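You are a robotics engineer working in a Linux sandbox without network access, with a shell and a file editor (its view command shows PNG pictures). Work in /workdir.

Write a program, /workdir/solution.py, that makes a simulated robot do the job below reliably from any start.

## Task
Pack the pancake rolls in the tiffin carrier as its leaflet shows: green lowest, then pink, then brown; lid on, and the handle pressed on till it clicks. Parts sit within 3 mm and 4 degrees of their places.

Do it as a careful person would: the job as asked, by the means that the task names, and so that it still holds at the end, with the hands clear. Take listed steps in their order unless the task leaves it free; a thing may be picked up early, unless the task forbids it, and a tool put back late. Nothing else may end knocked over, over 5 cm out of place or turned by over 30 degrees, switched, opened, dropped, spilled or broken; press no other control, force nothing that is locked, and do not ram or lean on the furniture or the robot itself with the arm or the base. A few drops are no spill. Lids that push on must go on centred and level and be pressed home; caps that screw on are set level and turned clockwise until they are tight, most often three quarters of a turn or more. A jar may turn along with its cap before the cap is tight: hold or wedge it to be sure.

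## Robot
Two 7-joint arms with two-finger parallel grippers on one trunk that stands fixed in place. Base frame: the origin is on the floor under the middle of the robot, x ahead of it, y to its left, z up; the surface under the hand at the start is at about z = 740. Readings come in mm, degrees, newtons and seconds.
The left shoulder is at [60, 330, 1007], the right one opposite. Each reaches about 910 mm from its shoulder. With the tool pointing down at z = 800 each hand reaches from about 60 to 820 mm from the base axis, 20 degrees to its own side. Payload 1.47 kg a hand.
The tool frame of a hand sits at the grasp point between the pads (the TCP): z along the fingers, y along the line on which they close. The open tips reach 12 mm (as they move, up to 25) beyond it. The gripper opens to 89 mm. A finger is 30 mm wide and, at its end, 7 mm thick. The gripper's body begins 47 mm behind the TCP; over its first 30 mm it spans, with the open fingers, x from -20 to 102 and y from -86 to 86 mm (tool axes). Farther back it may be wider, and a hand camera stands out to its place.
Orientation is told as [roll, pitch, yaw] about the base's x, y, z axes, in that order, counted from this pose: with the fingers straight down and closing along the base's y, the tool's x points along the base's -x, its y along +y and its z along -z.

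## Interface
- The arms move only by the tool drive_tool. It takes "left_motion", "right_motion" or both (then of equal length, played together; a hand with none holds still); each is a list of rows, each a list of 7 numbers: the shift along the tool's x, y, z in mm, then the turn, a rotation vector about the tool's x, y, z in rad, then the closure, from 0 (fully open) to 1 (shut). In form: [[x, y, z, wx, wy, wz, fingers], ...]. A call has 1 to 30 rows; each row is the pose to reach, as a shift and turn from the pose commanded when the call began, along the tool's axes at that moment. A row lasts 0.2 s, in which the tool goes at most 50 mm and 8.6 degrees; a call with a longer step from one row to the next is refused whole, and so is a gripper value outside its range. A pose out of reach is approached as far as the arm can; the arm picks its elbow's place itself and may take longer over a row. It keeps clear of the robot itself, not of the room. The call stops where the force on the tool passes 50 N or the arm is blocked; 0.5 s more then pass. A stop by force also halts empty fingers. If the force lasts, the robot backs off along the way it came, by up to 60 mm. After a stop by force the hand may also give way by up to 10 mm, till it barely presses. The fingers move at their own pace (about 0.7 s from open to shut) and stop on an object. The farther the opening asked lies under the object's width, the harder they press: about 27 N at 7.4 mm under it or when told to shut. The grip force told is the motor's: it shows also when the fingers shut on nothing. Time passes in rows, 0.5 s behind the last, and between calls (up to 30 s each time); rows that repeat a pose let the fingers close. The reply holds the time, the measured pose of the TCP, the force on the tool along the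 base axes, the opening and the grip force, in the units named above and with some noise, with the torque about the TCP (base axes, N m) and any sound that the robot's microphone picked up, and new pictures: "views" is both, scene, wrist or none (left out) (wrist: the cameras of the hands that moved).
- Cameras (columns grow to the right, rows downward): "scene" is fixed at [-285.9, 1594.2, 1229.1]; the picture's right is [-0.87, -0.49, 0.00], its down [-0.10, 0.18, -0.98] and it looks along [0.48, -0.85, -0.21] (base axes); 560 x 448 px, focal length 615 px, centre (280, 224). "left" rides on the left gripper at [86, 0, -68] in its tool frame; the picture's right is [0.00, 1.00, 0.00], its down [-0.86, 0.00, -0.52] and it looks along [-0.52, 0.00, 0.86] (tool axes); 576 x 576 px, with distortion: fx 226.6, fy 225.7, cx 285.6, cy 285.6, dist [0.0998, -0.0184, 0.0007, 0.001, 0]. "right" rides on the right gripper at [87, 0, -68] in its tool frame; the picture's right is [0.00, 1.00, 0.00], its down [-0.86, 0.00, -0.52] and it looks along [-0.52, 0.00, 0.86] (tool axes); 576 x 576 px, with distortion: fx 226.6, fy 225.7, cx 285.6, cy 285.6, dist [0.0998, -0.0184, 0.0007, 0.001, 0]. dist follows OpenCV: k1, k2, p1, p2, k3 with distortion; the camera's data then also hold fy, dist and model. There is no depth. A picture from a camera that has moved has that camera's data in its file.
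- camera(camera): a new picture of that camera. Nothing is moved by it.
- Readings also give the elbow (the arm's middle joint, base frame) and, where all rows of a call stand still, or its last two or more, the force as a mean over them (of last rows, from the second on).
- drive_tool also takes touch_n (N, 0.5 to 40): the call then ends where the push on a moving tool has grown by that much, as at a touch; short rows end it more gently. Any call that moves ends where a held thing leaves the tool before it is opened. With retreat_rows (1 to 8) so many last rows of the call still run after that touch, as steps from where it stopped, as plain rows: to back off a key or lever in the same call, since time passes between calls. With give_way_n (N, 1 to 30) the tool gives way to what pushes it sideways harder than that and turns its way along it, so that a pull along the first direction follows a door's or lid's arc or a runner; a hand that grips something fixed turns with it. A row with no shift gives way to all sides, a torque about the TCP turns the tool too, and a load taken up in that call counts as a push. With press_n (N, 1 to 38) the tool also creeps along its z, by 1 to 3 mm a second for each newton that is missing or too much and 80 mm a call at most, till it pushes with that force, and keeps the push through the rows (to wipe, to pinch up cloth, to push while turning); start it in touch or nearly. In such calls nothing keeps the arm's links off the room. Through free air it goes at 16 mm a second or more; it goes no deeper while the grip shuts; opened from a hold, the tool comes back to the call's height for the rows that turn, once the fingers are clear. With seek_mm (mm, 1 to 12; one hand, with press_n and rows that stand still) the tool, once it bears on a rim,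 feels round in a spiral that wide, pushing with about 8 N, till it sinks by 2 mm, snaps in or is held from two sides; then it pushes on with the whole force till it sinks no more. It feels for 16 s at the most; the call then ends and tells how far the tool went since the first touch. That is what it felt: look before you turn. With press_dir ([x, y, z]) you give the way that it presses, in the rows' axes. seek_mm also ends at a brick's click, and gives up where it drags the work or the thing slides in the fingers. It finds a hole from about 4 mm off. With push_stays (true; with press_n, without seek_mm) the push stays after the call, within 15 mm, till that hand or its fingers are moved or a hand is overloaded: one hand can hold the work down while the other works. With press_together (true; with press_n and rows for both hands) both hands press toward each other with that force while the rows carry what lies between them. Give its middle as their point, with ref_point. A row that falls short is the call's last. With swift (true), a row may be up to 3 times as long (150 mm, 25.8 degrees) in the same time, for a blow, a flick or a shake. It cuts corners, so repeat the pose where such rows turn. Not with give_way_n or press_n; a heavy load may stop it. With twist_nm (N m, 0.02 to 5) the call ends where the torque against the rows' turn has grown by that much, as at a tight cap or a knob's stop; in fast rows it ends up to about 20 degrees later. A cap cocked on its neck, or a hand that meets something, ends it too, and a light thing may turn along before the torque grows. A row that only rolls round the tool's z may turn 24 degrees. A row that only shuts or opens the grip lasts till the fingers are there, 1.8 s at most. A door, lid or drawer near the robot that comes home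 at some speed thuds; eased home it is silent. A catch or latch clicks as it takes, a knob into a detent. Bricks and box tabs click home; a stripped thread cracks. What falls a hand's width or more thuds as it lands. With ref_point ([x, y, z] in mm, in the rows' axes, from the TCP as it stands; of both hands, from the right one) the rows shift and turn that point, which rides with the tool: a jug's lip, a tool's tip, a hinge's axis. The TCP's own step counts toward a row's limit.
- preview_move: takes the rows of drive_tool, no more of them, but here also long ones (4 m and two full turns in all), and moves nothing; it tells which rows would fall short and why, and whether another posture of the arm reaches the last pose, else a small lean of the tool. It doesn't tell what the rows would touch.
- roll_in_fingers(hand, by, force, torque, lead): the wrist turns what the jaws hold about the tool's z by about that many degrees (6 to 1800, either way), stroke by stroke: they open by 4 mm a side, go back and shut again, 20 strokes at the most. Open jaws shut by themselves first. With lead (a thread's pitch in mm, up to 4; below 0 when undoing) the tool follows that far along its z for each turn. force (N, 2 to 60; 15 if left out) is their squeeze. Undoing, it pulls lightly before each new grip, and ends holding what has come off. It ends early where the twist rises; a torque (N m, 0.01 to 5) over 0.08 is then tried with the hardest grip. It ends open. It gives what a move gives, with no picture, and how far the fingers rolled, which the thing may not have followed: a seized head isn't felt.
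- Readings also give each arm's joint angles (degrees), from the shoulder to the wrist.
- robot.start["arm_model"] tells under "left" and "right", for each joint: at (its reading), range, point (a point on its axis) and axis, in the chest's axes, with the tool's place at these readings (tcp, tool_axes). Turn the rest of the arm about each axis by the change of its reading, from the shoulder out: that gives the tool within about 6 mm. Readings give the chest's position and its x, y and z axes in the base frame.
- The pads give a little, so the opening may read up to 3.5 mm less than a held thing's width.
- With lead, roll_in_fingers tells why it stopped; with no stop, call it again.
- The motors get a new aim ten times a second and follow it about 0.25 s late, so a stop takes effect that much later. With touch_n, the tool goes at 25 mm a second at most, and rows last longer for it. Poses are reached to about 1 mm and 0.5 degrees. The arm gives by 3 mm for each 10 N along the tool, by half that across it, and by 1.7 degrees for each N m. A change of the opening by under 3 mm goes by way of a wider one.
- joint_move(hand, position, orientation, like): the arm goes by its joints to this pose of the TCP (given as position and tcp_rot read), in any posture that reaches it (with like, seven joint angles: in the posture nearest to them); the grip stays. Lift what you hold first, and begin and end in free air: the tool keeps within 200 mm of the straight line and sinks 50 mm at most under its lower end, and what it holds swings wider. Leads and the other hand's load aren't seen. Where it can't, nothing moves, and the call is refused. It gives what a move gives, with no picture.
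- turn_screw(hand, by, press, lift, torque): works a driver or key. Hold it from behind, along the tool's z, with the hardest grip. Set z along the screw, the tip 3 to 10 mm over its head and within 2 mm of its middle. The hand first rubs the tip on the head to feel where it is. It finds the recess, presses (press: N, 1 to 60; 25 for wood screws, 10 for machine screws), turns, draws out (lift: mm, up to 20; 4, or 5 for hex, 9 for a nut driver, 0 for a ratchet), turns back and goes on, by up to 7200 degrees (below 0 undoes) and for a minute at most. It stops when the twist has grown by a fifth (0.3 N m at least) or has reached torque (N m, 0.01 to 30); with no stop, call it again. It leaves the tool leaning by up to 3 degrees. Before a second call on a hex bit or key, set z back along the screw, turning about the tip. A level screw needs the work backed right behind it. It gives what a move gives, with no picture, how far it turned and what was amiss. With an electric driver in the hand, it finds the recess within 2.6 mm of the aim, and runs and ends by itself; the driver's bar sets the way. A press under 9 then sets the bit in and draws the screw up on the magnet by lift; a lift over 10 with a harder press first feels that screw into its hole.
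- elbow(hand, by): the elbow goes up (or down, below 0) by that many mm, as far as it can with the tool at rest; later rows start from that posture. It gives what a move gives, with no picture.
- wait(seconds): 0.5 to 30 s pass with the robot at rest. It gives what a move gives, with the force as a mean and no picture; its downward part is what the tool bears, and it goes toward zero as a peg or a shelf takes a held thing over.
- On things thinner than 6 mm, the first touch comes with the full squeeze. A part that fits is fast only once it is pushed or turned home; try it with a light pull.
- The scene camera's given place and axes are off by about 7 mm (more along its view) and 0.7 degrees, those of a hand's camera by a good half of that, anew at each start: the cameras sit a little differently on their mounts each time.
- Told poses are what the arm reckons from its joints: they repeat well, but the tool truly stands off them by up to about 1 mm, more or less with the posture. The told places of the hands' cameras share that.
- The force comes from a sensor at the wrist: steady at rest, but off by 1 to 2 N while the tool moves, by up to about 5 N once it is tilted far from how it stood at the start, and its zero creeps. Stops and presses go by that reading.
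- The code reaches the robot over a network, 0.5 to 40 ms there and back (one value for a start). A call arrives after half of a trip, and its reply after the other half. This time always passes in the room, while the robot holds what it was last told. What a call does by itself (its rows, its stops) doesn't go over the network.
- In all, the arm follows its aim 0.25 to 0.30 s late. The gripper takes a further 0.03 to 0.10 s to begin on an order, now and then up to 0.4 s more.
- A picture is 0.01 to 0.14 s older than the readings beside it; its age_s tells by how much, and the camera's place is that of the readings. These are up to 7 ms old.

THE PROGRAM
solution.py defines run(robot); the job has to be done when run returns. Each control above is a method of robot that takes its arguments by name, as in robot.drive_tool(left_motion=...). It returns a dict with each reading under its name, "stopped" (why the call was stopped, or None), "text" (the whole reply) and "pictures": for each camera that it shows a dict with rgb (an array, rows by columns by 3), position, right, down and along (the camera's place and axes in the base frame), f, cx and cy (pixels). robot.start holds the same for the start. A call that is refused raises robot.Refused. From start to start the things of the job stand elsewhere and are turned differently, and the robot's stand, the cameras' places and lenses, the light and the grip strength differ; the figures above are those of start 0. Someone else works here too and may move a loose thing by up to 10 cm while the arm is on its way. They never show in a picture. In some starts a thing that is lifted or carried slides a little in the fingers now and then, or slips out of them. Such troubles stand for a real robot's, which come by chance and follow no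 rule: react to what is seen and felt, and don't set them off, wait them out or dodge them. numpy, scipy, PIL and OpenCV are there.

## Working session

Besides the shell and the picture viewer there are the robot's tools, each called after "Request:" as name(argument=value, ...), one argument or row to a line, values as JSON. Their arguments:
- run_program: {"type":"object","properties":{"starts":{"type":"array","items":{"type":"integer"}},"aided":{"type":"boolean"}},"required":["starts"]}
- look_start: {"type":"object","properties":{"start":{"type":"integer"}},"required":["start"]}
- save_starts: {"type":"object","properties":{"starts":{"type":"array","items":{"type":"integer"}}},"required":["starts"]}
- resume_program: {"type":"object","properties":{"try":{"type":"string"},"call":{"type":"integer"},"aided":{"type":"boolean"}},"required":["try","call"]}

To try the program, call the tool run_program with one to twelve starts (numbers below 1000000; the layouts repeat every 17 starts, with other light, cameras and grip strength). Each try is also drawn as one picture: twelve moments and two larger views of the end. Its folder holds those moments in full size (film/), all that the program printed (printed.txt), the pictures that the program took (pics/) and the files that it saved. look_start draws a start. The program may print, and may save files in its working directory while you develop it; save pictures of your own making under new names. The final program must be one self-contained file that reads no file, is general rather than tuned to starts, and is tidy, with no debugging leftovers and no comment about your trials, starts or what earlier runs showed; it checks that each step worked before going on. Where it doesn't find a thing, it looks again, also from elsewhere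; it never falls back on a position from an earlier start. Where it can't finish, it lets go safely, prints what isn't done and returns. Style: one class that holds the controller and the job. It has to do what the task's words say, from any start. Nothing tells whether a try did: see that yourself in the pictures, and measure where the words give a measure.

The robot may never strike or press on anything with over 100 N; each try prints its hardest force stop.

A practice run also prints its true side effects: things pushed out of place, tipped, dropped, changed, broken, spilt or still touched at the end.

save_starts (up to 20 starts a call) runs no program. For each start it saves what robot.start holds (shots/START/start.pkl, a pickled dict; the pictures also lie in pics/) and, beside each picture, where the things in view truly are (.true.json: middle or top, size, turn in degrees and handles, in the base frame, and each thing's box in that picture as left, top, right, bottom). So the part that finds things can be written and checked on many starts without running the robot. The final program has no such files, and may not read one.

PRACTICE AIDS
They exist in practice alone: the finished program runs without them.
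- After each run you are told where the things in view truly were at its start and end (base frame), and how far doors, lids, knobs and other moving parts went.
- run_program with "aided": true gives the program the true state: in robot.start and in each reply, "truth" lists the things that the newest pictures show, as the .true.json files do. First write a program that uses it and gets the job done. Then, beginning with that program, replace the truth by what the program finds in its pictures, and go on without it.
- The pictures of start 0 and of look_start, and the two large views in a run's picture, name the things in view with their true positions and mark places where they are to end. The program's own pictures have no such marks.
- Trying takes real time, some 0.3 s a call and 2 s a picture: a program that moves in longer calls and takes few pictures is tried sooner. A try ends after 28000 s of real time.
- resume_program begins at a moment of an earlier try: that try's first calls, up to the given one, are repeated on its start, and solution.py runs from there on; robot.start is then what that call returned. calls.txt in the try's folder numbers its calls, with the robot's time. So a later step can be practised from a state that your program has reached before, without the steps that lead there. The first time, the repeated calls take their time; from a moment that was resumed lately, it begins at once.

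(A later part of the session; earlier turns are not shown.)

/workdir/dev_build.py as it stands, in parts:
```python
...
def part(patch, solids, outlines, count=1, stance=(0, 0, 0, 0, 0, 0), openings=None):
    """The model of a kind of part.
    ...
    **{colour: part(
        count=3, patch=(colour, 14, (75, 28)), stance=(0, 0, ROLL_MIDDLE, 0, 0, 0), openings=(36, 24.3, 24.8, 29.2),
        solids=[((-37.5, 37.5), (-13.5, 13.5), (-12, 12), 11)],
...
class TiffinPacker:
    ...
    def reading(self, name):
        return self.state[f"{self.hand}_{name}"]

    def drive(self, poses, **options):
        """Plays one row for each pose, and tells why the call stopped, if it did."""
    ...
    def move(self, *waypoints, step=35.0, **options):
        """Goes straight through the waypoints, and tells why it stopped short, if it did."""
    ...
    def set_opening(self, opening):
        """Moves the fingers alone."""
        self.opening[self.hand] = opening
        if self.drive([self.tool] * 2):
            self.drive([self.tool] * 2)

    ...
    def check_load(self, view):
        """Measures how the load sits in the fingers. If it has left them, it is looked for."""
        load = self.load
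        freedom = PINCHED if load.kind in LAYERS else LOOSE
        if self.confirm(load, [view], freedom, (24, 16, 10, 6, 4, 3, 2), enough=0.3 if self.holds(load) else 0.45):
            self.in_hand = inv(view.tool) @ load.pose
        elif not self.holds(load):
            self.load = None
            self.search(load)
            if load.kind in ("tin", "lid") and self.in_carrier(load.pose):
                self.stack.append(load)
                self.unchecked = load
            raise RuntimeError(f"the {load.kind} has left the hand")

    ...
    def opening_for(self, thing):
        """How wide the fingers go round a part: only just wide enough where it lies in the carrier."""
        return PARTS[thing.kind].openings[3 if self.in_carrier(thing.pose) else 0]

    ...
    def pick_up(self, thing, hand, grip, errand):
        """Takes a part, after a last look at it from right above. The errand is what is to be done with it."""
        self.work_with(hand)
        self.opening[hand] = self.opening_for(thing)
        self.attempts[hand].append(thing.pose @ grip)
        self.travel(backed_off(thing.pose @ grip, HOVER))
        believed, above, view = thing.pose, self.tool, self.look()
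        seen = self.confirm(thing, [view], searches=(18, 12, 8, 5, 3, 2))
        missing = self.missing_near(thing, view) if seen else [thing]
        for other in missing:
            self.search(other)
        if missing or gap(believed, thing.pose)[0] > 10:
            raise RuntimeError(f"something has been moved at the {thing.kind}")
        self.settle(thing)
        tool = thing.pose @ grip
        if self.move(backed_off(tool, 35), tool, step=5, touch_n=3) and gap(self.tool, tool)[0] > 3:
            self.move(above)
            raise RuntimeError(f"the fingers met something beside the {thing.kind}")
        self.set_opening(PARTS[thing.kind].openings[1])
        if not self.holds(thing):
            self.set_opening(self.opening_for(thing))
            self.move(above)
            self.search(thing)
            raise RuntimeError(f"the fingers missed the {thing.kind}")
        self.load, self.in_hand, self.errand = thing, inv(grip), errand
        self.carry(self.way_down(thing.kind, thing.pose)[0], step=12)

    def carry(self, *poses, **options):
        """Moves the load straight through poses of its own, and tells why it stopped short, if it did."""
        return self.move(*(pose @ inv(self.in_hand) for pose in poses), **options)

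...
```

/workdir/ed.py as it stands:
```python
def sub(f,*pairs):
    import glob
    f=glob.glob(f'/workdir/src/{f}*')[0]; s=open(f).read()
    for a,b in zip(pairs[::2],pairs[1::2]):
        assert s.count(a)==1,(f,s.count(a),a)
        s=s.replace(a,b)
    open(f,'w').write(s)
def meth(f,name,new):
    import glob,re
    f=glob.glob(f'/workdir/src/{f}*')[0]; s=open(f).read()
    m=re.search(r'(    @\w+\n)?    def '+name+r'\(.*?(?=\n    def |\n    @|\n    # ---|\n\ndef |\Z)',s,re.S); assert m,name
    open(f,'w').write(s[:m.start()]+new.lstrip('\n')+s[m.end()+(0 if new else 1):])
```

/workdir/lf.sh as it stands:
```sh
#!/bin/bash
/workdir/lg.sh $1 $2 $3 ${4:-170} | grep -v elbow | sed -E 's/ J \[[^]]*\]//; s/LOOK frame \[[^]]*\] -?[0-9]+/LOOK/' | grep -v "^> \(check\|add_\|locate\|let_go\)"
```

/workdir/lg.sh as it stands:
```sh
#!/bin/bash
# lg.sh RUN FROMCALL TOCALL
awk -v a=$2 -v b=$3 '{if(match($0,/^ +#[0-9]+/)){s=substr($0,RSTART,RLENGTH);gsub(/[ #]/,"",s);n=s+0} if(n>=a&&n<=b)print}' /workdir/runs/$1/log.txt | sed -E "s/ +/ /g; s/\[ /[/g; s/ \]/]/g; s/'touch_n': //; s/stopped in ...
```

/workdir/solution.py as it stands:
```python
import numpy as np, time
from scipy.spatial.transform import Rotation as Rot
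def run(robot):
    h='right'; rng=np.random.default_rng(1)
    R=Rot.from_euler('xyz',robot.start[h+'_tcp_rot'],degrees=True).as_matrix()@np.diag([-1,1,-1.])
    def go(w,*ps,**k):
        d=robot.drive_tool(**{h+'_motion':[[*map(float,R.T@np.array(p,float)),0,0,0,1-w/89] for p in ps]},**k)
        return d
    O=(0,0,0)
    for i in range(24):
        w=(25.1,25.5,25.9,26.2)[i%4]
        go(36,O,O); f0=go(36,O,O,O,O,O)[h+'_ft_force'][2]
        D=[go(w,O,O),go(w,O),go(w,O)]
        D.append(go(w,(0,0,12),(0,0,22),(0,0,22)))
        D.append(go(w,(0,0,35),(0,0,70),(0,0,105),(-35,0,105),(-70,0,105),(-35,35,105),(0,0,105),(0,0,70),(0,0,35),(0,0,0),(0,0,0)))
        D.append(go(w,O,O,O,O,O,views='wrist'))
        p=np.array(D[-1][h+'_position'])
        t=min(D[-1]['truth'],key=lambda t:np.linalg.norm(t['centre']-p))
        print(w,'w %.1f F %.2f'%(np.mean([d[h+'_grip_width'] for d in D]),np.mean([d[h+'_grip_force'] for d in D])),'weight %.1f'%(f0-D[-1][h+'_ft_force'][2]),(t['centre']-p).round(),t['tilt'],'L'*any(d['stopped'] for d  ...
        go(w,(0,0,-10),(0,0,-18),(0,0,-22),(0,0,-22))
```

```bash
cd /workdir && export OMP_NUM_THREADS=1 OPENBLAS_NUM_THREADS=1 && cat > /tmp/e.py <<'E'
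import sys; sys.path.insert(0,'/workdir')
from ed import *
sub('20','openings=(36, 24.3, 24.8, 29.2)','openings=(36, 25, 25.3, 29.2)')
meth('60','holds','''
    def holds(self, thing, force=0.25):
        """Whether the fingers press on something as wide as a part. A light force is read several times."""
        forces = [self.reading("grip_force")]
        while len(forces) < 4 and np.mean(forces) < force + 0.5:
            self.drive([self.tool])
            forces.append(self.reading("grip_force"))
        return abs(self.reading("grip_width") - PARTS[thing.kind].openings[2]) < 3.5 and np.mean(forces) > force
''')
sub('60','''        load = self.load
        freedom''','''        load, held = self.load, self.holds(self.load)
        freedom''','0.3 if self.holds(load) else','0.3 if held else','elif not self.holds(load):','elif not held:')
sub('70','''        self.set_opening(PARTS[thing.kind].openings[1])
        if not self.holds(thing):
            self.set_opening(self.opening_for(thing))
            self.move(above)''','''        if not self.close_on(thing):
            self.move(above)''','''    def carry(self,''','''    def close_on(self, thing):
        """Tells whether the fingers get hold of a part. A soft roll is pinched no narrower than it takes."""
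        for narrower in (0, 0.1, 0.6, 1.2, 1.8) if thing.kind in LAYERS else (0,):
            self.set_opening(PARTS[thing.kind].openings[1] - narrower)
            if self.holds(thing, force=0.5):
                return True
            self.set_opening(self.opening_for(thing))
        return False

    def carry(self,''')
E
python /tmp/e.py; cat src/*.py dev.py > solution.py; cat lab.py; cat show.py; ./lf.sh 016_start3 76 93 200; python show.py none 016_start3:85 016_start3:87 016_start3:89 016_start3:92
```

```text
import glob,pickle,json,sys
from mont import mont,load
exec(''.join(open(f).read() for f in sorted(glob.glob('/workdir/src/*.py'))))
np.set_printoptions(precision=2,suppress=True,linewidth=170)
def truth(s):
    T={}
    for c in ['scene','left','right']:
        for t in json.load(open(f'/workdir/shots/{s%17}/pics/000_{c}.true.json'))['things']: T[(t['name'],tuple(t['centre']))]=t
    return list(T.values())
def surveys():
    for f in sorted(glob.glob('/workdir/runs/*/survey.pkl')):
        V=pickle.load(open(f,'rb'))
        for v in V: v.rgb=v.rgb.astype(np.float32); v.free=v.free.astype(np.float32)
        yield int(f.split('start')[1].split('/')[0]),V
def startviews(s):
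    d=pickle.load(open(f'/workdir/shots/{s}/start.pkl','rb')); out=[]
    p=TiffinPacker(SimpleNamespace(start=d,camera=lambda camera:d))
    for p.hand in SIDE: out.append(p.look())
    return out
NAME={'carrier frame':'frame','enamel tin':'tin','enamel lid':'lid','carrier handle':'handle','green pancake roll':'green','pink pancake roll':'pink','brown pancake roll':'brown','white parts tray':'white tray','red parts tray':'red tray','carrier leaflet':'leaflet'}
def tthings(T):
    out=[]
    for t in T:
        k=NAME.get(t['name'])
        if k: out.append(SimpleNamespace(kind=k,pose=pose_of([*t['centre'][:2],t['centre'][2] if k in LAYERS else t['foot_top_z'][0]],yaw=t['yaw']),tilt=t['tilt']))
    return out
def err(th,TT):
    c=[t for t in TT if t.kind==th.kind]
    if not c: return np.full(4,np.nan)
    t=min(c,key=lambda t:norm(t.pose[:3,3]-th.pose[:3,3]))
    return np.r_[th.pose[:3,3]-t.pose[:3,3],0 if th.kind=='lid' else wrap(yaw_of(th.pose)-yaw_of(t.pose),180)]
def draw(p,view,things,k=2):
    im=cv2.resize(np.clip(view.rgb*1.3,0,255).astype(np.uint8),None,fx=k,fy=k,interpolation=cv2.INTER_CUBIC)
    for th in things:
        e=p.outline(th,view); sh=p.visible(e[0],view,th)
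        for q in project(view,e[0][sh]): cv2.circle(im,tuple((((q+.5)*k-.5)*8).round().astype(int)),6,(255,255,0),-1,cv2.LINE_AA,3)
    return im
def packer0():
    s,V=next(surveys()); p=TiffinPacker(SimpleNamespace(start=None))
    for p.hand in SIDE:
        vs=[v for v in V if v.hand==p.hand]; p.learn_table_colour(vs); p.mount[p.hand]=inv(vs[0].told)@vs[0].camera
    return p
def oldview(p,f,hand):
    d=pickle.load(open('/workdir/runs/'+f+'.pkl','rb')); p.hand=hand
    p.state={hand+'_position':d['pose'][0],hand+'_tcp_rot':Rotation.from_matrix(d['pose'][1]@FINGERS_DOWN).as_euler('xyz',degrees=True),hand+'_grip_width':d.get('w') or 89}
    p.robot=SimpleNamespace(camera=lambda camera:{'pictures':{hand:d['pic']},**p.state,'text':''})
    v=p.look(); v.truth=tthings(d['truth'] or []); return v
def rect(v,pose,ua,va,ur,vr,k=5,w=0):
    U,W=np.meshgrid(np.arange(ur[0],ur[1],1/k),np.arange(vr[1],vr[0],-1/k))
    P=np.full(U.shape+(3,),float(w)); P[...,ua]=U; P[...,va]=W
    px=project(v,apply(pose,P)).astype(np.float32)
    im=np.clip(cv2.remap(v.rgb,px,None,cv2.INTER_CUBIC),0,255).astype(np.uint8)
    for u in range(-200,200,10):
        for q in range(-200,200,10):
            cv2.circle(im,(int((u-ur[0])*k),int((vr[1]-q)*k)),2 if u%50==0 or q%50==0 else 1,(0,0,255) if u and q else (255,255,0),-1)
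    return im
def runviews(run):
    d=glob.glob(f'/workdir/runs/{run}')[0]; R=pickle.load(open(d+'/rec.pkl','rb'))
    F=[f for f in sorted(glob.glob(d+'/pics/*.png'),key=lambda f:int(f.split('/')[-1].split('_')[0])) if '/000_' not in f and 'scene' not in f]
    assert len(F)==len(R),(len(F),len(R))
    return {r['view'].n:(r,f) for r,f in zip(R,F)}
def at(RV,n,p=None,final=True):
    r,f=RV[n]; p=p or TiffinPacker(SimpleNamespace(start=None)); last=RV[max(RV)][0]
    p.mount=last['mount']; p.table_colour=last['colour']; p.corner=last['corner']
    for th,(k,q) in zip(p.things,r['things']): th.pose=q
    p.load=None if r['load'] is None else p.things[r['load']]
    v=SimpleNamespace(**vars(r['view'])); v.rgb=load(f).astype(np.float32); p.place_camera(v); v.truth=tthings(r['truth']); v.raw=r['truth']; p.hand=v.hand
    return p,v
"""show.py KINDS(comma|all|none)[,true] run:n ..."""
from lab import *
ims=[]; K=sys.argv[1].split(',')
for a in sys.argv[2:]:
    run,n=a.split(':'); p,v=at(runviews(run),int(n))
    if 'true' in K: p.things=v.truth
    ims.append(draw(p,v,[t for t in p.others() if t.kind in K or 'all' in K],1.5))
mont(ims,'/tmp/a.png',2)
 #76 LOOK 
 fit frame [76] sup 0.85 [614.3 63.2 740] -8.5 moved 0.7 0.2 err [0.3 0 -0] yaw -0.5 tilt 0.1/0
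> pick_up tin left [589.1 227.5 789.2 44.9 -0.1 12]
 #77 t127 l 9 [580 219.1 959.8] [-0.3 12 -135.3] F [0.2 0.1 0.1] w 23.5 0.1 
 #78 t133 l 6 {3} [580.3 218.3 847.5] [-0.3 12 -135.3] F [0.2 0.2 0.3] w 23.5 0.1 
 #79 LOOK 
 fit tin [79] sup 0.77 [543.6 280.1 743.9] 44.8 moved 0.3 0.2 err [0.6 0 0.4] yaw -0.2 tilt 0.1/0
 #80 t136 l 13 {3} [589.4 227.1 789.9] [0.3 12.2 -134.7] F [0.2 0.1 0.5] w 23.5 0.1 
 #81 t138 l 2 [589.4 227.1 789.9] [0.5 12.2 -134.7] F [0.2 0.3 0.4] w 5.9 23.0 
 #82 t139 l 6 [589.4 227.2 839.5] [-0.3 11.8 -135.3] F [0.3 0.2 -1.2] w 5.9 22.5 
> thread_tin 
 #83 LOOK 
 fit tin [83] sup 0.62 [543.4 278.5 794.1] 45.7 moved 1.8 1.5 err [0.9 -0.8 -0.4] yaw -0.3 tilt 1.5/1
 fit tin [83] sup 0.50 [544 278.2 795.4] 45.3 moved 2.2 0.8 err [1.3 -0.8 0.9] yaw -0.7 tilt 0.9/1
 #84 t142 l 9 [573.3 202.2 976.5] [0.4 11.8 -146.9] F [-0.9 -0.4 0.5] w 0.0 19.0 ['stopped in row 8 (left hand): the held thing left the tool; the commanded pose is now the 
!! locate_carrier RuntimeError('the hand was stopped on its way')
> thread_tin 
 #85 LOOK 
 fit tin [85] sup 0.11 [539.7 264.7 927.8] 32.9 moved 4.3 2.3 err [-34.5 27.1 164.3] yaw -17.1 tilt 1.3/17
 fit tin [85] sup 0.08 [538.7 261.3 930.5] 34.6 moved 0.3 0.8 err [-34.8 23.3 167] yaw -15.4 tilt 1.2/17
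> search tin 
 #86 t144 l 4 [481.5 222.1 996.1] [0.3 11.8 -146.7] F [0.3 0.1 0.2] w 0.0 18.0 
 #87 LOOK 
 fit tin [87] sup 0.11 [338.9 -340.4 739.9] 3.0 moved 5.9 3.0 err [-235.1 -578.4 -23.6] yaw -47.0 tilt 0.0/17
 fit tin [87] sup 0.13 [335.6 -337 739.8] 2.3 moved 4.7 0.7 err [-238.4 -575 -23.7] yaw -47.7 tilt 0.0/17
 fit tin [87] sup 0.11 [338.3 -340 739.9] 3.2 moved 0.7 0.2 err [-235.7 -578 -23.6] yaw -46.8 tilt 0.0/17
 fit tin [87] sup 0.09 [367.8 -194.4 740] -0.1 moved 8.1 0.1 err [-206.2 -432.4 -23.5] yaw -50.1 tilt 0.0/17
 fit tin [87] sup 0.11 [381.5 -191.5 739.9] -0.3 moved 13.9 0.2 err [-192.5 -429.5 -23.6] yaw -50.3 tilt 0.0/17
 fit tin [87] sup 0.09 [369.8 -194.4 740] -0.0 moved 2.0 0.1 err [-204.2 -432.4 -23.5] yaw -50.0 tilt 0.0/17
 fit tin [87] sup 0.13 [416.1 -172.3 740.1] 0.6 moved 4.9 0.6 err [-157.9 -410.3 -23.4] yaw -49.4 tilt 0.0/17
 fit tin [87] sup 0.16 [411.3 -181.2 740.4] 7.6 moved 10.1 7.0 err [-162.7 -419.2 -23.1] yaw -42.4 tilt 0.0/17
 fit tin [87] sup 0.14 [416.8 -172.2 740.1] 0.6 moved 0.7 0.0 err [-157.2 -410.2 -23.4] yaw -49.4 tilt 0.0/17
 fit tin [87] sup 0.35 [582.4 235.3 744.3] 0.6 moved 2.2 0.6 err [8.4 -2.7 -19.2] yaw -49.4 tilt 0.0/17
 fit tin [87] sup 0.38 [582.5 235.2 744.4] 56.4 moved 0.2 1.8 err [8.5 -2.8 -19.1] yaw 6.4 tilt 0.0/17
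 fit tin [87] sup 0.38 [582.5 235.3 744.4] 54.4 moved 0.2 0.2 err [8.5 -2.7 -19.1] yaw 4.4 tilt 0.0/17
 #88 t150 l 6 [370.4 91.1 995.4] [0.3 11.9 -146.7] F [0.4 0.3 0.3] w 0.0 18.2 
 #89 LOOK 
 fit tin [89] sup 0.31 [579.8 233.4 744] -1.1 moved 1.6 1.1 err [5.8 -4.6 -19.5] yaw -51.1 tilt 0.0/17
 fit tin [89] sup 0.42 [580 233.6 744] 42.4 moved 0.3 0.5 err [6 -4.4 -19.5] yaw -7.6 tilt 0.0/17
 fit tin [89] sup 0.43 [580.2 233.7 744] 42.3 moved 0.5 0.6 err [6.2 -4.3 -19.5] yaw -7.7 tilt 0.0/17
 fit tin [89] sup 0.04 [336.4 -335.2 739.8] -3.1 moved 7.4 3.1 err [-237.6 -573.2 -23.7] yaw -53.1 tilt 0.0/17
 fit tin [89] sup 0.04 [335.8 -333.5 739.8] -6.3 moved 1.8 3.2 err [-238.2 -571.5 -23.7] yaw -56.3 tilt 0.0/17
 fit tin [89] sup 0.04 [335.7 -333.5 739.8] -3.8 moved 1.7 0.7 err [-238.3 -571.5 -23.7] yaw -53.8 tilt 0.0/17
 fit tin [89] sup 0.06 [382 -374.3 739.9] 0.1 moved 6.4 0.1 err [-192 -612.3 -23.6] yaw -49.9 tilt 0.0/17
 fit tin [89] sup 0.06 [383.4 -373.3 739.8] 0.0 moved 1.7 0.1 err [-190.6 -611.3 -23.7] yaw -50.0 tilt 0.0/17
 fit tin [89] sup 0.06 [383.3 -373.2 739.8] 0.4 moved 1.8 0.2 err [-190.7 -611.2 -23.7] yaw -49.6 tilt 0.0/17
 fit tin [89] sup 0.16 [522.7 232.1 744] 0.7 moved 2.8 0.7 err [-51.3 -5.9 -19.5] yaw -49.3 tilt 0.0/17
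 fit tin [89] sup 0.14 [522.7 231.9 744] 2.0 moved 0.3 1.3 err [-51.3 -6.1 -19.5] yaw -48.0 tilt 0.0/17
 fit tin [89] sup 0.16 [522.7 232.2 744] 0.8 moved 0.1 0.1 err [-51.3 -5.8 -19.5] yaw -49.2 tilt 0.0/17
 fit tin [89] sup 0.05 [406.7 129.5 740] -0.9 moved 12.9 0.9 err [-167.3 -108.5 -23.5] yaw -50.9 tilt 0.0/17
 fit tin [89] sup 0.07 [403.2 139.9 739.9] -6.5 moved 11.0 5.6 err [-170.9 -98.1 -23.6] yaw -56.5 tilt 0.0/17
 fit tin [89] sup 0.05 [406.3 130.4 740] -1.5 moved 1.0 0.6 err [-167.7 -107.6 -23.5] yaw -51.5 tilt 0.0/17
 fit tin [89] sup 0.06 [459.8 68.1 740] 2.1 moved 9.4 2.1 err [-114.2 -169.9 -23.5] yaw -47.9 tilt 0.0/17
 fit tin [89] sup 0.06 [459.2 67.6 740.1] 5.4 moved 0.8 3.3 err [-114.8 -170.4 -23.4] yaw -44.6 tilt 0.0/17
 fit tin [89] sup 0.06 [459.7 67.6 740.1] 2.7 moved 0.6 0.6 err [-114.3 -170.4 -23.4] yaw -47.3 tilt 0.0/17
 fit tin [89] sup 0.10 [374.5 -201.7 740.1] 1.2 moved 15.1 1.2 err [-199.5 -439.7 -23.4] yaw -48.8 tilt 0.0/17
 fit tin [89] sup 0.09 [374.6 -202.2 740.1] 1.0 moved 0.5 0.2 err [-199.3 -440.3 -23.4] yaw -49.0 tilt 0.0/17
 fit tin [89] sup 0.10 [374.6 -202 740.1] 1.0 moved 0.3 0.2 err [-199.4 -440 -23.4] yaw -49.0 tilt 0.0/17
 fit tin [89] sup 0.05 [410 -157.9 740] 1.0 moved 3.2 1.0 err [-164 -395.9 -23.5] yaw -49.0 tilt 0.0/17
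 fit tin [89] sup 0.04 [415.1 -154.1 739.9] -1.7 moved 6.4 2.7 err [-158.9 -392.1 -23.6] yaw -51.7 tilt 0.0/17
 fit tin [89] sup 0.04 [410.3 -157 740] 0.3 moved 1.0 0.7 err [-163.6 -395 -23.5] yaw -49.7 tilt 0.0/17
 #91 t160 l 9 [371.2 361.8 995.7] [0.3 11.8 -146.7] F [0.1 0.2 0.6] w 0.0 18.9 
 #92 LOOK 
 fit tin [92] sup 0.34 [604.9 214.7 744.1] 3.1 moved 2.8 3.1 err [30.9 -23.3 -19.4] yaw -46.9 tilt 0.0/17
 fit tin [92] sup 0.32 [605.1 214.5 744] 30.3 moved 0.2 0.7 err [31 -23.5 -19.5] yaw -19.7 tilt 0.1/17
 fit tin [92] sup 0.33 [605.2 214.8 744.1] 30.6 moved 0.4 0.4 err [31.2 -23.2 -19.4] yaw -19.4 tilt 0.1/17
 fit tin [92] sup 0.04 [360.7 -183 739.9] -0.0 moved 5.5 0.0 err [-213.3 -421 -23.6] yaw -50.0 tilt 0.0/17
 fit tin [92] sup 0.03 [362.9 -178.9 739.7] -0.2 moved 4.7 0.2 err [-211.1 -416.9 -23.8] yaw -50.2 tilt 0.0/17
 fit tin [92] sup 0.04 [361 -182.9 739.9] -0.0 moved 0.4 0.0 err [-213 -420.9 -23.6] yaw -50.0 tilt 0.0/17
 fit tin [92] sup 0.06 [413.2 -161.9 740.1] -0.2 moved 5.4 0.2 err [-160.8 -399.9 -23.4] yaw -50.2 tilt 0.0/17
 fit tin [92] sup 0.06 [413.9 -162 740.1] -0.2 moved 0.7 0.0 err [-160.1 -400 -23.4] yaw -50.2 tilt 0.0/17
 fit tin [92] sup 0.06 [412.9 -162.7 740.1] -0.2 moved 0.8 0.0 err [-161.1 -400.7 -23.4] yaw -50.2 tilt 0.0/17
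 #93 t164 l 7 [530.7 189.2 995.6] [0.2 11.7 -146.7] F [0.2 0.3 0] w 0.0 19.2 
```

View /tmp/a.png

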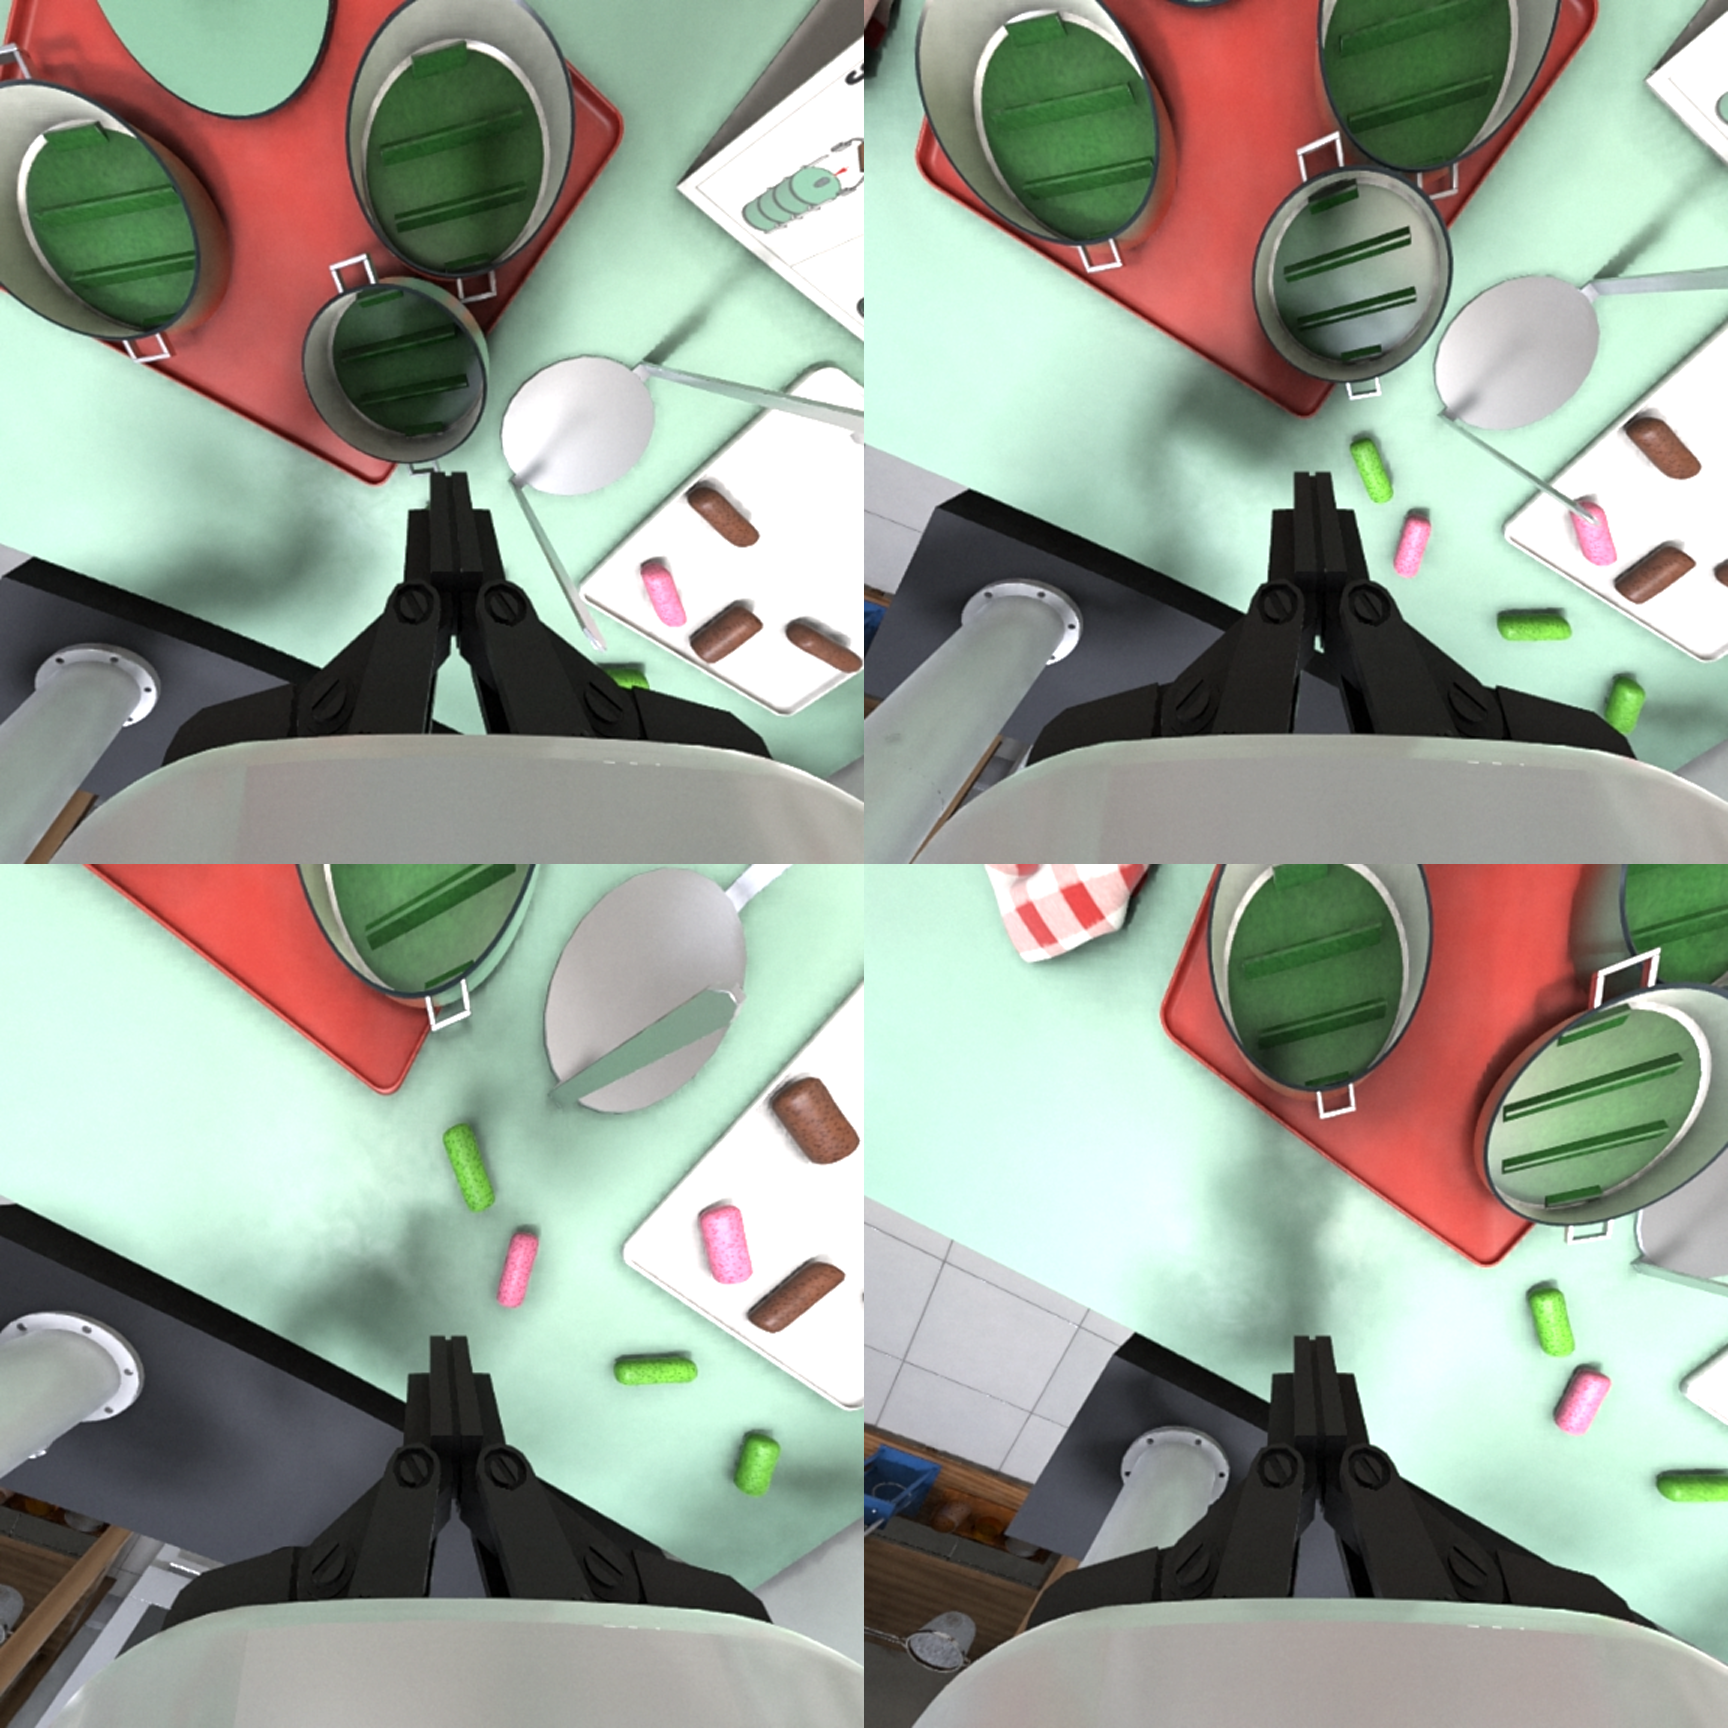

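```bash
cd /workdir && ./lf.sh 016_start8 322 345 190; echo; ./lf.sh 016_start14 424 475 230 | grep -v "fit frame\|LOOK"
```

```text
 #322 t598 r 14 [549.5 -391.3 963.5] [15.3 9.5 130.2] F [0.2 -1.4 -0.1] w 35.6 0.1 
 #323 t604 r 7 {3} [550.9 -389.4 829.7] [15.3 9.6 130.2] F [0.5 -0.8 0] w 35.6 0.0 
 #324 LOOK gr(-41.2,0.4,761|-2,0) gr(41.0,1.6,761|1,0) gr(-0.2,2.0,761|0,0) ti(0.9,1.1,767|0,0) pi(-1.2,1.9,806|1,0) pi(40.1,0.5,806|0,0) pi(-42.2,0.3,806|1,0) ti(-0.
 fit brown [324] sup 0.95 [541.9 -413.4 752.1] -52.5 moved 1.0 0.2 err [-0.1 1.6 0.1] yaw -0.5 tilt 0.0/0
 #325 t607 r 13 {3} [544.7 -407.3 772.7] [15.3 9.6 130.2] F [0.4 -0.9 -0.1] w 35.6 0.0 
 #326 t608 r 2 [544.5 -407.2 772.9] [15.3 9.6 130.2] F [0.5 -1 0] w 24.0 2.1 
 #327 t610 r 6 [543.9 -406.3 823.3] [15.1 9.6 130.1] F [0.3 -1 -0.6] w 24.0 2.5 
> lay_roll 1 
 #328 LOOK gr(-41.2,0.4,761|-2,0) gr(41.0,1.6,761|1,0) gr(-0.2,2.0,761|0,0) ti(0.9,1.1,767|0,0) pi(-1.2,1.9,806|1,0) pi(40.1,0.5,806|0,0) pi(-42.2,0.3,806|1,0) ti(-0.
 fit brown [328] sup 0.69 [541.4 -412 800.5] -52.5 moved 2.0 1.3 err [-0.6 1 -1.5] yaw -0.5 tilt 1.3/1
 fit brown [328] sup 0.68 [541.4 -412 800.4] -52.5 moved 2.0 1.2 err [-0.6 1 -1.6] yaw -0.5 tilt 1.2/1
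 #329 t614 r 14 [455.5 -118.3 976.1] [6.7 25.2 159] F [0 -1.3 -0.8] w 24.0 2.4 
 #331 t617 r 7 [398.1 73.7 983.7] [0.3 34.9 176] F [0.1 -1 -0.8] w 24.0 2.4 
 #332 LOOK gr(-41.2,0.4,761|-2,0) gr(41.0,1.6,761|1,0) gr(-0.2,2.0,761|0,0) ti(0.9,1.1,767|0,0) pi(-1.2,1.9,806|1,0) pi(40.1,0.5,806|0,0) pi(-42.2,0.3,806|1,0) ti(-0.
 fit tin [332] sup 0.84 [550.1 71.7 836] -94.1 moved 1.1 0.2 err [0 0.7 1.5] yaw -0.1 tilt 0.2/0
 fit frame [332] sup 0.73 [549.1 72 740.3] 85.2 moved 0.1 0.0 err [0.1 1 0.3] yaw 0.2 tilt 0.0/0
 #333 t619 r 6 [545.3 46.3 966.9] [15.2 10.8 178.5] F [0.1 -0.7 -0.7] w 24.0 2.6 
 #334 t621 r 3 {3} [544.2 47.4 924.6] [15.2 10.9 178.5] F [0.3 -1.1 -0.6] w 24.0 2.3 
 #335 LOOK gr(-41.2,0.4,761|-2,0) gr(41.0,1.6,761|1,0) gr(-0.2,2.0,761|0,0) ti(0.9,1.1,767|0,0) pi(-1.2,1.9,806|1,0) pi(40.1,0.5,806|0,0) pi(-42.2,0.3,806|1,0) ti(-0.
 fit brown [335] sup 0.70 [548.3 41.6 902] -4.1 moved 1.0 2.1 err [-0.7 0.6 -2] yaw -0.1 tilt 2.1/2
 fit brown [335] sup 0.74 [547.3 41.6 902] -4.1 moved 0.2 0.0 err [-1.7 0.6 -2] yaw -0.1 tilt 0.1/2
 fit tin [335, 332] sup 0.83 [550.6 71.6 835.4] -94.2 moved 0.8 0.2 err [0.5 0.6 0.9] yaw -0.2 tilt 0.2/0
 fit frame [335, 332] sup 0.67 [549.5 71.8 739.7] 85.1 moved 0.0 0.0 err [0.5 0.8 -0.3] yaw 0.1 tilt 0.0/0
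 #336 t626 r 14 {2} [545 37.2 879.9] [15.2 10.9 178.5] F [0.3 -0.8 -0.7] w 24.0 1.9 
 #337 t627 r 2 [545 37.1 880.1] [15.2 10.9 178.5] F [0.1 -0.8 -0.3] w 28.9 0.1 
 #338 t628 r 6 [538.3 48.4 918] [15.2 10.9 178.5] F [0.1 -0.7 -0.3] w 28.9 0.1 
 #339 t630 r 7 [463.1 52.6 967.1] [0.1 20.5 169.4] F [0.2 -0.9 -0.4] w 28.9 0.0 
 #340 LOOK gr(-41.2,0.4,761|-2,0) gr(41.0,1.6,761|1,0) gr(-0.2,2.0,761|0,0) ti(0.9,1.1,767|0,0) pi(-1.2,1.9,806|1,0) pi(40.1,0.5,806|0,0) pi(-42.2,0.3,806|1,0) ti(-0.
 fit tin [340] sup 0.79 [550.5 71.3 835.6] -94.1 moved 0.4 0.2 err [0.4 0.3 1.1] yaw -0.1 tilt 0.2/0
 fit frame [340] sup 0.77 [549.5 71.6 740] 85.2 moved 0.0 0.0 err [0.5 0.6 -0] yaw 0.2 tilt 0.0/0
 fit brown [340] sup 0.87 [553.8 113 851.5] -5.1 moved 0.6 0.1 err [-0.2 -0 0.5] yaw -0.1 tilt 0.0/0
 misfit brown 0.25 [-41.8 0.3 15.9]
 fit brown [340] sup 0.93 [550.2 30.6 851.5] -3.1 moved 2.9 1.1 err [0.2 0.6 0.5] yaw 0.9 tilt 0.0/0
 misfit brown 0.99 [40.7 2.7 15.9]
> move_aside brown 
!! move_aside LookupError('no hand can take the brown')
 #341 t644 r 11 [357.7 -297 1034.3] [-0.3 3.1 178.1] F [0.2 -0.8 0.2] w 28.9 0.1 
 #342 t645 r 3 [340.9 -360.3 1046.8] [0.2 -0.1 179.9] F [0.7 -0.2 0.1] w 28.9 0.0 
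END frame [549.0, 71.0] -95 ti(0.9,1.1,767|0,0) ti(-0.1,1.0,812|0,0) br(40.8,4.6,851|1,0) br(-42.3,1.3,851|0,0) ti(-0.1,1.0,857|1,0) ['#340 no hand can take the brown'] calls 343 pics 73 t 6

 #424 t766 r 9 [589.3 -126.8 1020.9] [-0.3 26.1 -90.3] F [0.9 0 -0.2] w 20.8 22.1 
 #426 t769 r 2 [532 -89 1027.4] [0 30.4 -89.6] F [0.6 -0.1 -0.3] w 20.8 21.8 
 #428 t771 r 3 [476.2 -49.5 1035.2] [-0.2 35 -90.1] F [0.5 -0.3 -0.6] w 20.8 22.2 
 fit lid [429] sup 0.67 [594.5 41.9 874.3] -0.2 moved 1.9 0.1 err [-1.5 -0.1 1.3] yaw 0.0 tilt 0.1/0
 fit lid [429] sup 0.67 [594.5 41.9 874.3] -0.2 moved 1.9 0.1 err [-1.5 -0.1 1.3] yaw 0.0 tilt 0.1/0
 #430 t773 r 6 [594.5 38.3 1004.1] [0.8 14.8 -89.4] F [0.5 -0.3 -0.3] w 20.8 22.0 
 fit handle [431] sup 0.78 [594.9 43.1 934.3] -89.7 moved 1.8 1.3 err [-0.3 1.5 1.5] yaw 0.3 tilt 1.0/0
 fit lid [431, 429] sup 0.68 [594.9 42.1 873.5] -0.3 moved 1.0 0.1 err [-1.1 0.1 0.5] yaw 0.0 tilt 0.0/0
 fit lid [431, 429] sup 0.68 [594.9 42.1 873.5] -0.3 moved 1.0 0.1 err [-1.1 0.1 0.5] yaw 0.0 tilt 0.0/0
 #432 t775 r 2 [595.4 37.7 1004.2] [0.6 14 -90.2] F [0.4 -0.2 -0.4] w 20.8 22.6 
 #433 t776 r 3 {4} [594.5 37.8 997.8] [0.2 13.7 -89.8] F [0.5 -0.3 -0.3] w 20.8 21.8 
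 #434 t778 r 12 {3} [594.6 37.9 992.4] [0.2 14.1 -89.8] F [0.4 0.1 0.4] w 20.8 21.8 ['TOUCH7']
 #435 t782 r 5 {'press_n': 8, 'press_dir': [-0.24361501178602252, -0.0033854851227396038, 0.9698661064925301], 'seek_mm': 5} [595.6 38.5 973.1] [0.5 13.9 -89.7] F [0.3 -0.3 0.5] w 20.8 21.9 ['the right t
 #436 t785 r 11 {14} [595.7 38.4 973] [0.7 14.1 -89.6] F [-3.2 -1.3 13] w 20.8 21.4 
 #437 t789 r 16 {3} [595.7 38.5 973] [0.6 14 -89.7] F [-0.7 -0.7 1.1] w 20.8 21.7 
 #438 t790 r 11 {6} [595.7 38.5 973.1] [0.4 13.8 -89.8] F [-0.6 -1 -1.7] w 20.8 21.9 ['TOUCH4']
!! press_handle RuntimeError('the handle did not click')
> press_handle 
 fit handle [439] sup 0.79 [595.6 43 902.9] -89.8 moved 1.0 0.9 err [-0.5 1.5 1.2] yaw 0.2 tilt 0.8/0
 #441 t793 r 4 [521.8 -13 1022.4] [-0.2 26.8 -89.9] F [0 0.1 -0.4] w 20.8 21.9 ['heard: pop']
 #443 t795 r 1 [498.2 -31.5 1029.5] [0.6 30.3 -90.1] F [0.2 0 -0.4] w 20.8 22.1 
 #444 t796 r 2 [475.7 -50.2 1035.9] [-0.4 35.4 -90.2] F [0.5 -0.1 -0.3] w 20.8 22.4 
 fit lid [445] sup 0.66 [594.4 41.8 873.5] -0.3 moved 0.6 0.1 err [-0.6 0.8 0.5] yaw 0.0 tilt 0.0/0
 fit lid [445] sup 0.66 [594.4 41.8 873.5] -0.3 moved 0.6 0.1 err [-0.6 0.8 0.5] yaw 0.0 tilt 0.0/0
 #447 t799 r 6 [594.8 37.5 1003.5] [0.4 12.9 -90.3] F [0.5 -0.3 -0.3] w 20.8 22.6 
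 fit handle [448] sup 0.78 [595.6 40.9 933.2] -90.3 moved 0.9 0.7 err [0.1 0.9 0.5] yaw -0.3 tilt 0.8/1
 fit lid [448, 445] sup 0.68 [594.4 41.9 873.4] -0.3 moved 0.1 0.1 err [-0.6 0.9 0.4] yaw 0.0 tilt 0.0/0
 fit lid [448, 445] sup 0.68 [594.4 41.9 873.4] -0.3 moved 0.1 0.1 err [-0.6 0.9 0.4] yaw 0.0 tilt 0.0/0
 #449 t801 r 2 [594.3 38.5 1004.4] [-0.4 13 -90.4] F [0.5 -0.3 -0.3] w 20.8 21.9 
 #450 t802 r 3 {4} [594.7 38.1 997.8] [-0.4 13 -90.4] F [0.6 -0.1 -0.2] w 20.8 21.9 
 #451 t804 r 12 {3} [595 37.9 992.6] [-0.7 12.8 -90.5] F [0.4 -0.1 0.5] w 20.8 22.1 ['TOUCH5']
 #452 t810 r 5 {'press_n': 8, 'press_dir': [-0.22154849761946732, 0.011913400476041822, 0.9750765785781415], 'seek_mm': 5} [595.8 38.5 972.5] [-0.5 13.3 -89.8] F [0.7 0.3 0.8] w 20.8 22.3 ['the right too
 #453 t813 r 10 {14} [595.9 38.4 972.3] [-0.3 13.5 -89.8] F [-2.6 -1 11.8] w 20.8 22.0 
 #454 t816 r 16 {3} [595.9 38.5 972.4] [-0.4 13.4 -89.8] F [0 -0.7 -1.9] w 20.8 22.3 
 #455 t818 r 11 {6} [595.9 38.5 972.4] [-0.6 13.3 -89.9] F [-0.5 -1.2 -2] w 20.8 21.9 ['TOUCH3']
!! press_handle RuntimeError('the handle did not click')
> press_handle 
 fit handle [456] sup 0.79 [595.9 42.9 902.9] -89.7 moved 1.1 0.7 err [-0.4 1.4 1.2] yaw 0.3 tilt 0.9/0
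 #458 t820 r 4 [522.3 -13.9 1022.6] [-0.3 26.2 -90.1] F [-0.1 -0.2 -0.3] w 20.8 22.4 ['heard: pop']
 #460 t822 r 3 [474.5 -50.2 1036.1] [0 35.2 -90.4] F [0.5 -0.1 -0.6] w 20.8 21.9 
 fit lid [461] sup 0.67 [593.5 41.6 873.5] -0.4 moved 1.0 0.1 err [-0.5 0.6 0.5] yaw 0.0 tilt 0.0/0
 fit lid [461] sup 0.67 [593.5 41.6 873.5] -0.4 moved 1.0 0.1 err [-0.5 0.6 0.5] yaw 0.0 tilt 0.0/0
 #462 t825 r 6 [594.6 37.7 1003] [-0.7 12.5 -90.7] F [0.5 -0.3 -0.3] w 20.8 22.2 
 fit handle [463] sup 0.78 [595.2 41.3 933.1] -90.6 moved 0.8 0.6 err [-0.4 1.1 0.4] yaw 0.4 tilt 0.9/1
 fit lid [463, 461] sup 0.68 [593.6 41.8 873.2] -0.5 moved 0.3 0.1 err [-0.4 0.8 0.2] yaw 0.0 tilt 0.0/0
 fit lid [463, 461] sup 0.67 [593.6 41.8 873.2] -0.5 moved 0.3 0.1 err [-0.4 0.8 0.2] yaw 0.0 tilt 0.0/0
 #464 t827 r 2 [593.4 37.9 1003.6] [-1.8 12.3 -91] F [0.4 -0.3 -0.4] w 20.8 22.0 
 #465 t828 r 3 {4} [593.8 38 997.1] [-1.8 12.3 -91] F [0.5 -0.4 -0.2] w 20.8 22.5 
 #466 t831 r 12 {3} [595.2 38.5 981] [-1.7 12.3 -90.4] F [1.2 -0.4 -0.4] w 20.8 22.2 
 #467 t836 r 19 {14} [596 38.8 972.6] [-1.4 12.7 -90.3] F [0.2 0.4 13.1] w 20.8 22.0 ['heard: snap']
 #468 t839 r 16 {3} [595.7 38.7 972.7] [-1.4 12.7 -90.3] F [4 1.9 1] w 20.8 22.1 ['TOUCH13']
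 #469 t841 r 2 [595.9 38.8 972.6] [-1.4 12.6 -90.3] F [0.6 -0.4 0.5] w 37.6 0.1 
 #470 t842 r 6 [595.6 29.5 1011.6] [-1.6 11.9 -90.4] F [0.5 -0.3 0.1] w 37.6 0.0 
 #472 t845 r 3 [563.7 16 1072] [0.1 0.3 -90.1] F [0.4 -0.4 0.4] w 37.6 0.0 
 fit handle [473] sup 0.72 [595.3 40.8 901.4] -90.1 moved 1.8 0.4 err [0.3 -0.1 -0.3] yaw -0.1 tilt 0.0/0
 #475 t848 r 4 [493.5 -98.5 1064.7] [0.1 0.3 -117.5] F [0.4 -0.3 0.5] w 37.6 0.0 
```

```bash
cd /workdir && ./lf.sh 016_start2 340 372 190 | grep -v "fit frame\|LOOK\|fit tin\|misfit"; python show.py all 016_start2:345 016_start2:358
```

```text
 #340 t636 r 4 [480.7 -18.2 989] [0 14.6 170.2] F [0.9 -0.6 -0.6] w 28.9 0.1 
 #342 t640 r 12 [339.7 -359.6 1045.8] [-0.3 0.3 179.8] F [0.6 -0.3 -0.4] w 28.9 0.0 
 #343 t643 l 12 [592.7 96 957.7] [-5 -0.1 177] F [-0.3 -0.2 -0.6] w 28.9 0.1 
 #344 t644 l 2 {3} [591.5 96.1 934.3] [-5 0 177] F [0.1 0 -0.4] w 28.9 0.0 
 fit brown [345] sup 0.54 [591.9 105.1 851.5] 176.6 moved 2.4 0.3 err [-0.1 0.1 0.5] yaw -0.4 tilt 0.0/0
 fit brown [345] sup 0.53 [591.9 105.1 851.5] 176.6 moved 2.4 0.4 err [-0.1 0.1 0.5] yaw -0.4 tilt 0.0/0
 #346 t648 l 15 {3} [591.8 101.4 883.2] [-5.1 -0.1 176.5] F [-0.3 -0.3 0.1] w 28.9 0.0 ['TOUCH14']
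 #347 t649 l 3 [591.1 97.2 934.5] [-4.9 0.2 177] F [0.1 -0.1 -0.1] w 28.9 0.1 
!! pick_up RuntimeError('the fingers met something beside the brown')
 #348 t650 l 4 [563.6 72.5 981] [-4.9 0.2 177.1] F [0.2 0 -0.6] w 28.9 0.0 
 fit brown [349] sup 0.87 [592 105.3 851.5] 176.6 moved 0.2 0.0 err [0 0.3 0.5] yaw -0.4 tilt 0.0/0
> pick_up brown right [591.8 101.1 875.3 -3.4 -10 0]
 #350 t664 l 2 [522.1 123.9 993.2] [-4 0.3 177.8] F [0.1 0 0] w 28.9 0.0 
 #352 t668 l 10 [341.5 361 1048] [-0.2 -0.2 -180] F [-0.1 -0.1 -0.3] w 28.9 0.1 
 #353 t671 r 8 [473.3 -119.9 1000.3] [-5.2 0 178.3] F [0.8 -0.1 -0.3] w 28.9 0.0 
 #355 t674 r 8 [591.6 91.1 960.6] [-10.3 -0.1 176.3] F [0.7 -0.4 -0.3] w 28.9 0.1 
 #356 t676 r 3 {3} [592 90.4 934] [-10.2 -0.2 176.8] F [0.7 -0.4 -0.1] w 28.9 0.0 
 fit brown [357] sup 0.81 [591.1 104.6 851.5] 176.4 moved 1.2 0.2 err [-0.9 -0.4 0.5] yaw -0.6 tilt 0.0/0
 #358 t679 r 13 {3} [590.6 99.1 878.2] [-9.9 0.1 176.3] F [0.4 -1.3 0.4] w 28.9 0.1 ['TOUCH13']
 #360 t682 r 3 [591.1 90.8 934.3] [-10.3 -0.1 176.8] F [0.9 -0.4 0.1] w 28.9 0.0 
!! pick_up RuntimeError('the fingers met something beside the brown')
 #361 t684 r 7 [532.3 107.9 967.7] [0.3 20 167.1] F [1 -0.7 -0.4] w 28.9 0.0 
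 fit brown [362] sup 0.77 [592.2 102.7 851.5] 176.7 moved 2.2 0.3 err [0.2 -2.3 0.5] yaw -0.3 tilt 0.0/0
> pick_up brown left [592 98.5 875.3 -3.3 -10 0]
 #364 t699 r 4 [480.7 -15.4 989.5] [0.1 14.6 170.3] F [0.8 -0.7 -0.2] w 28.9 0.1 
 #366 t703 r 12 [339.8 -360.2 1046.6] [-0.3 0 -179.9] F [0.7 -0.3 -0.5] w 28.9 0.0 
 #367 t707 l 12 [591.3 89.2 960.3] [-9.9 -0.1 176.7] F [0.1 -0.1 -0.2] w 28.9 0.1 
 #368 t708 l 3 {3} [590.8 88 933.8] [-9.9 -0.1 176.7] F [0 -0.3 -0.1] w 28.9 0.1 
 fit brown [369] sup 0.67 [592.1 105 851.6] 176.4 moved 2.3 0.3 err [0.1 -0 0.6] yaw -0.6 tilt 0.0/0
 fit brown [369] sup 0.69 [592.1 105 851.6] 176.4 moved 2.3 0.2 err [0.1 -0 0.6] yaw -0.6 tilt 0.0/0
 #370 t712 l 13 {3} [592.3 100.6 875.9] [-10.3 0.3 176.3] F [-0.2 -0.6 1.6] w 29.2 0.4 
 #371 t713 l 2 [592.2 100.9 875.5] [-10.3 0.2 176.3] F [0.1 -0.1 0.2] w 24.8 0.8 
 #372 t714 l 6 [590.5 89.4 925.7] [-10 -0.1 176.7] F [-0.1 -0.3 -0.7] w 24.8 1.0 
> lay_roll -1 Traceback (most recent call last):
  File "/workdir/show.py", line 5, in <module>
    run,n=a.split(':'); p,v=at(runviews(run),int(n))
                            ~~^^^^^^^^^^^^^^^^^^^^^^
  File "/workdir/lab.py", line 63, in at
    r,f=RV[n]; p=p or TiffinPacker(SimpleNamespace(start=None)); last=RV[max(RV)][0]
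        ~~^^^
KeyError: 358
```

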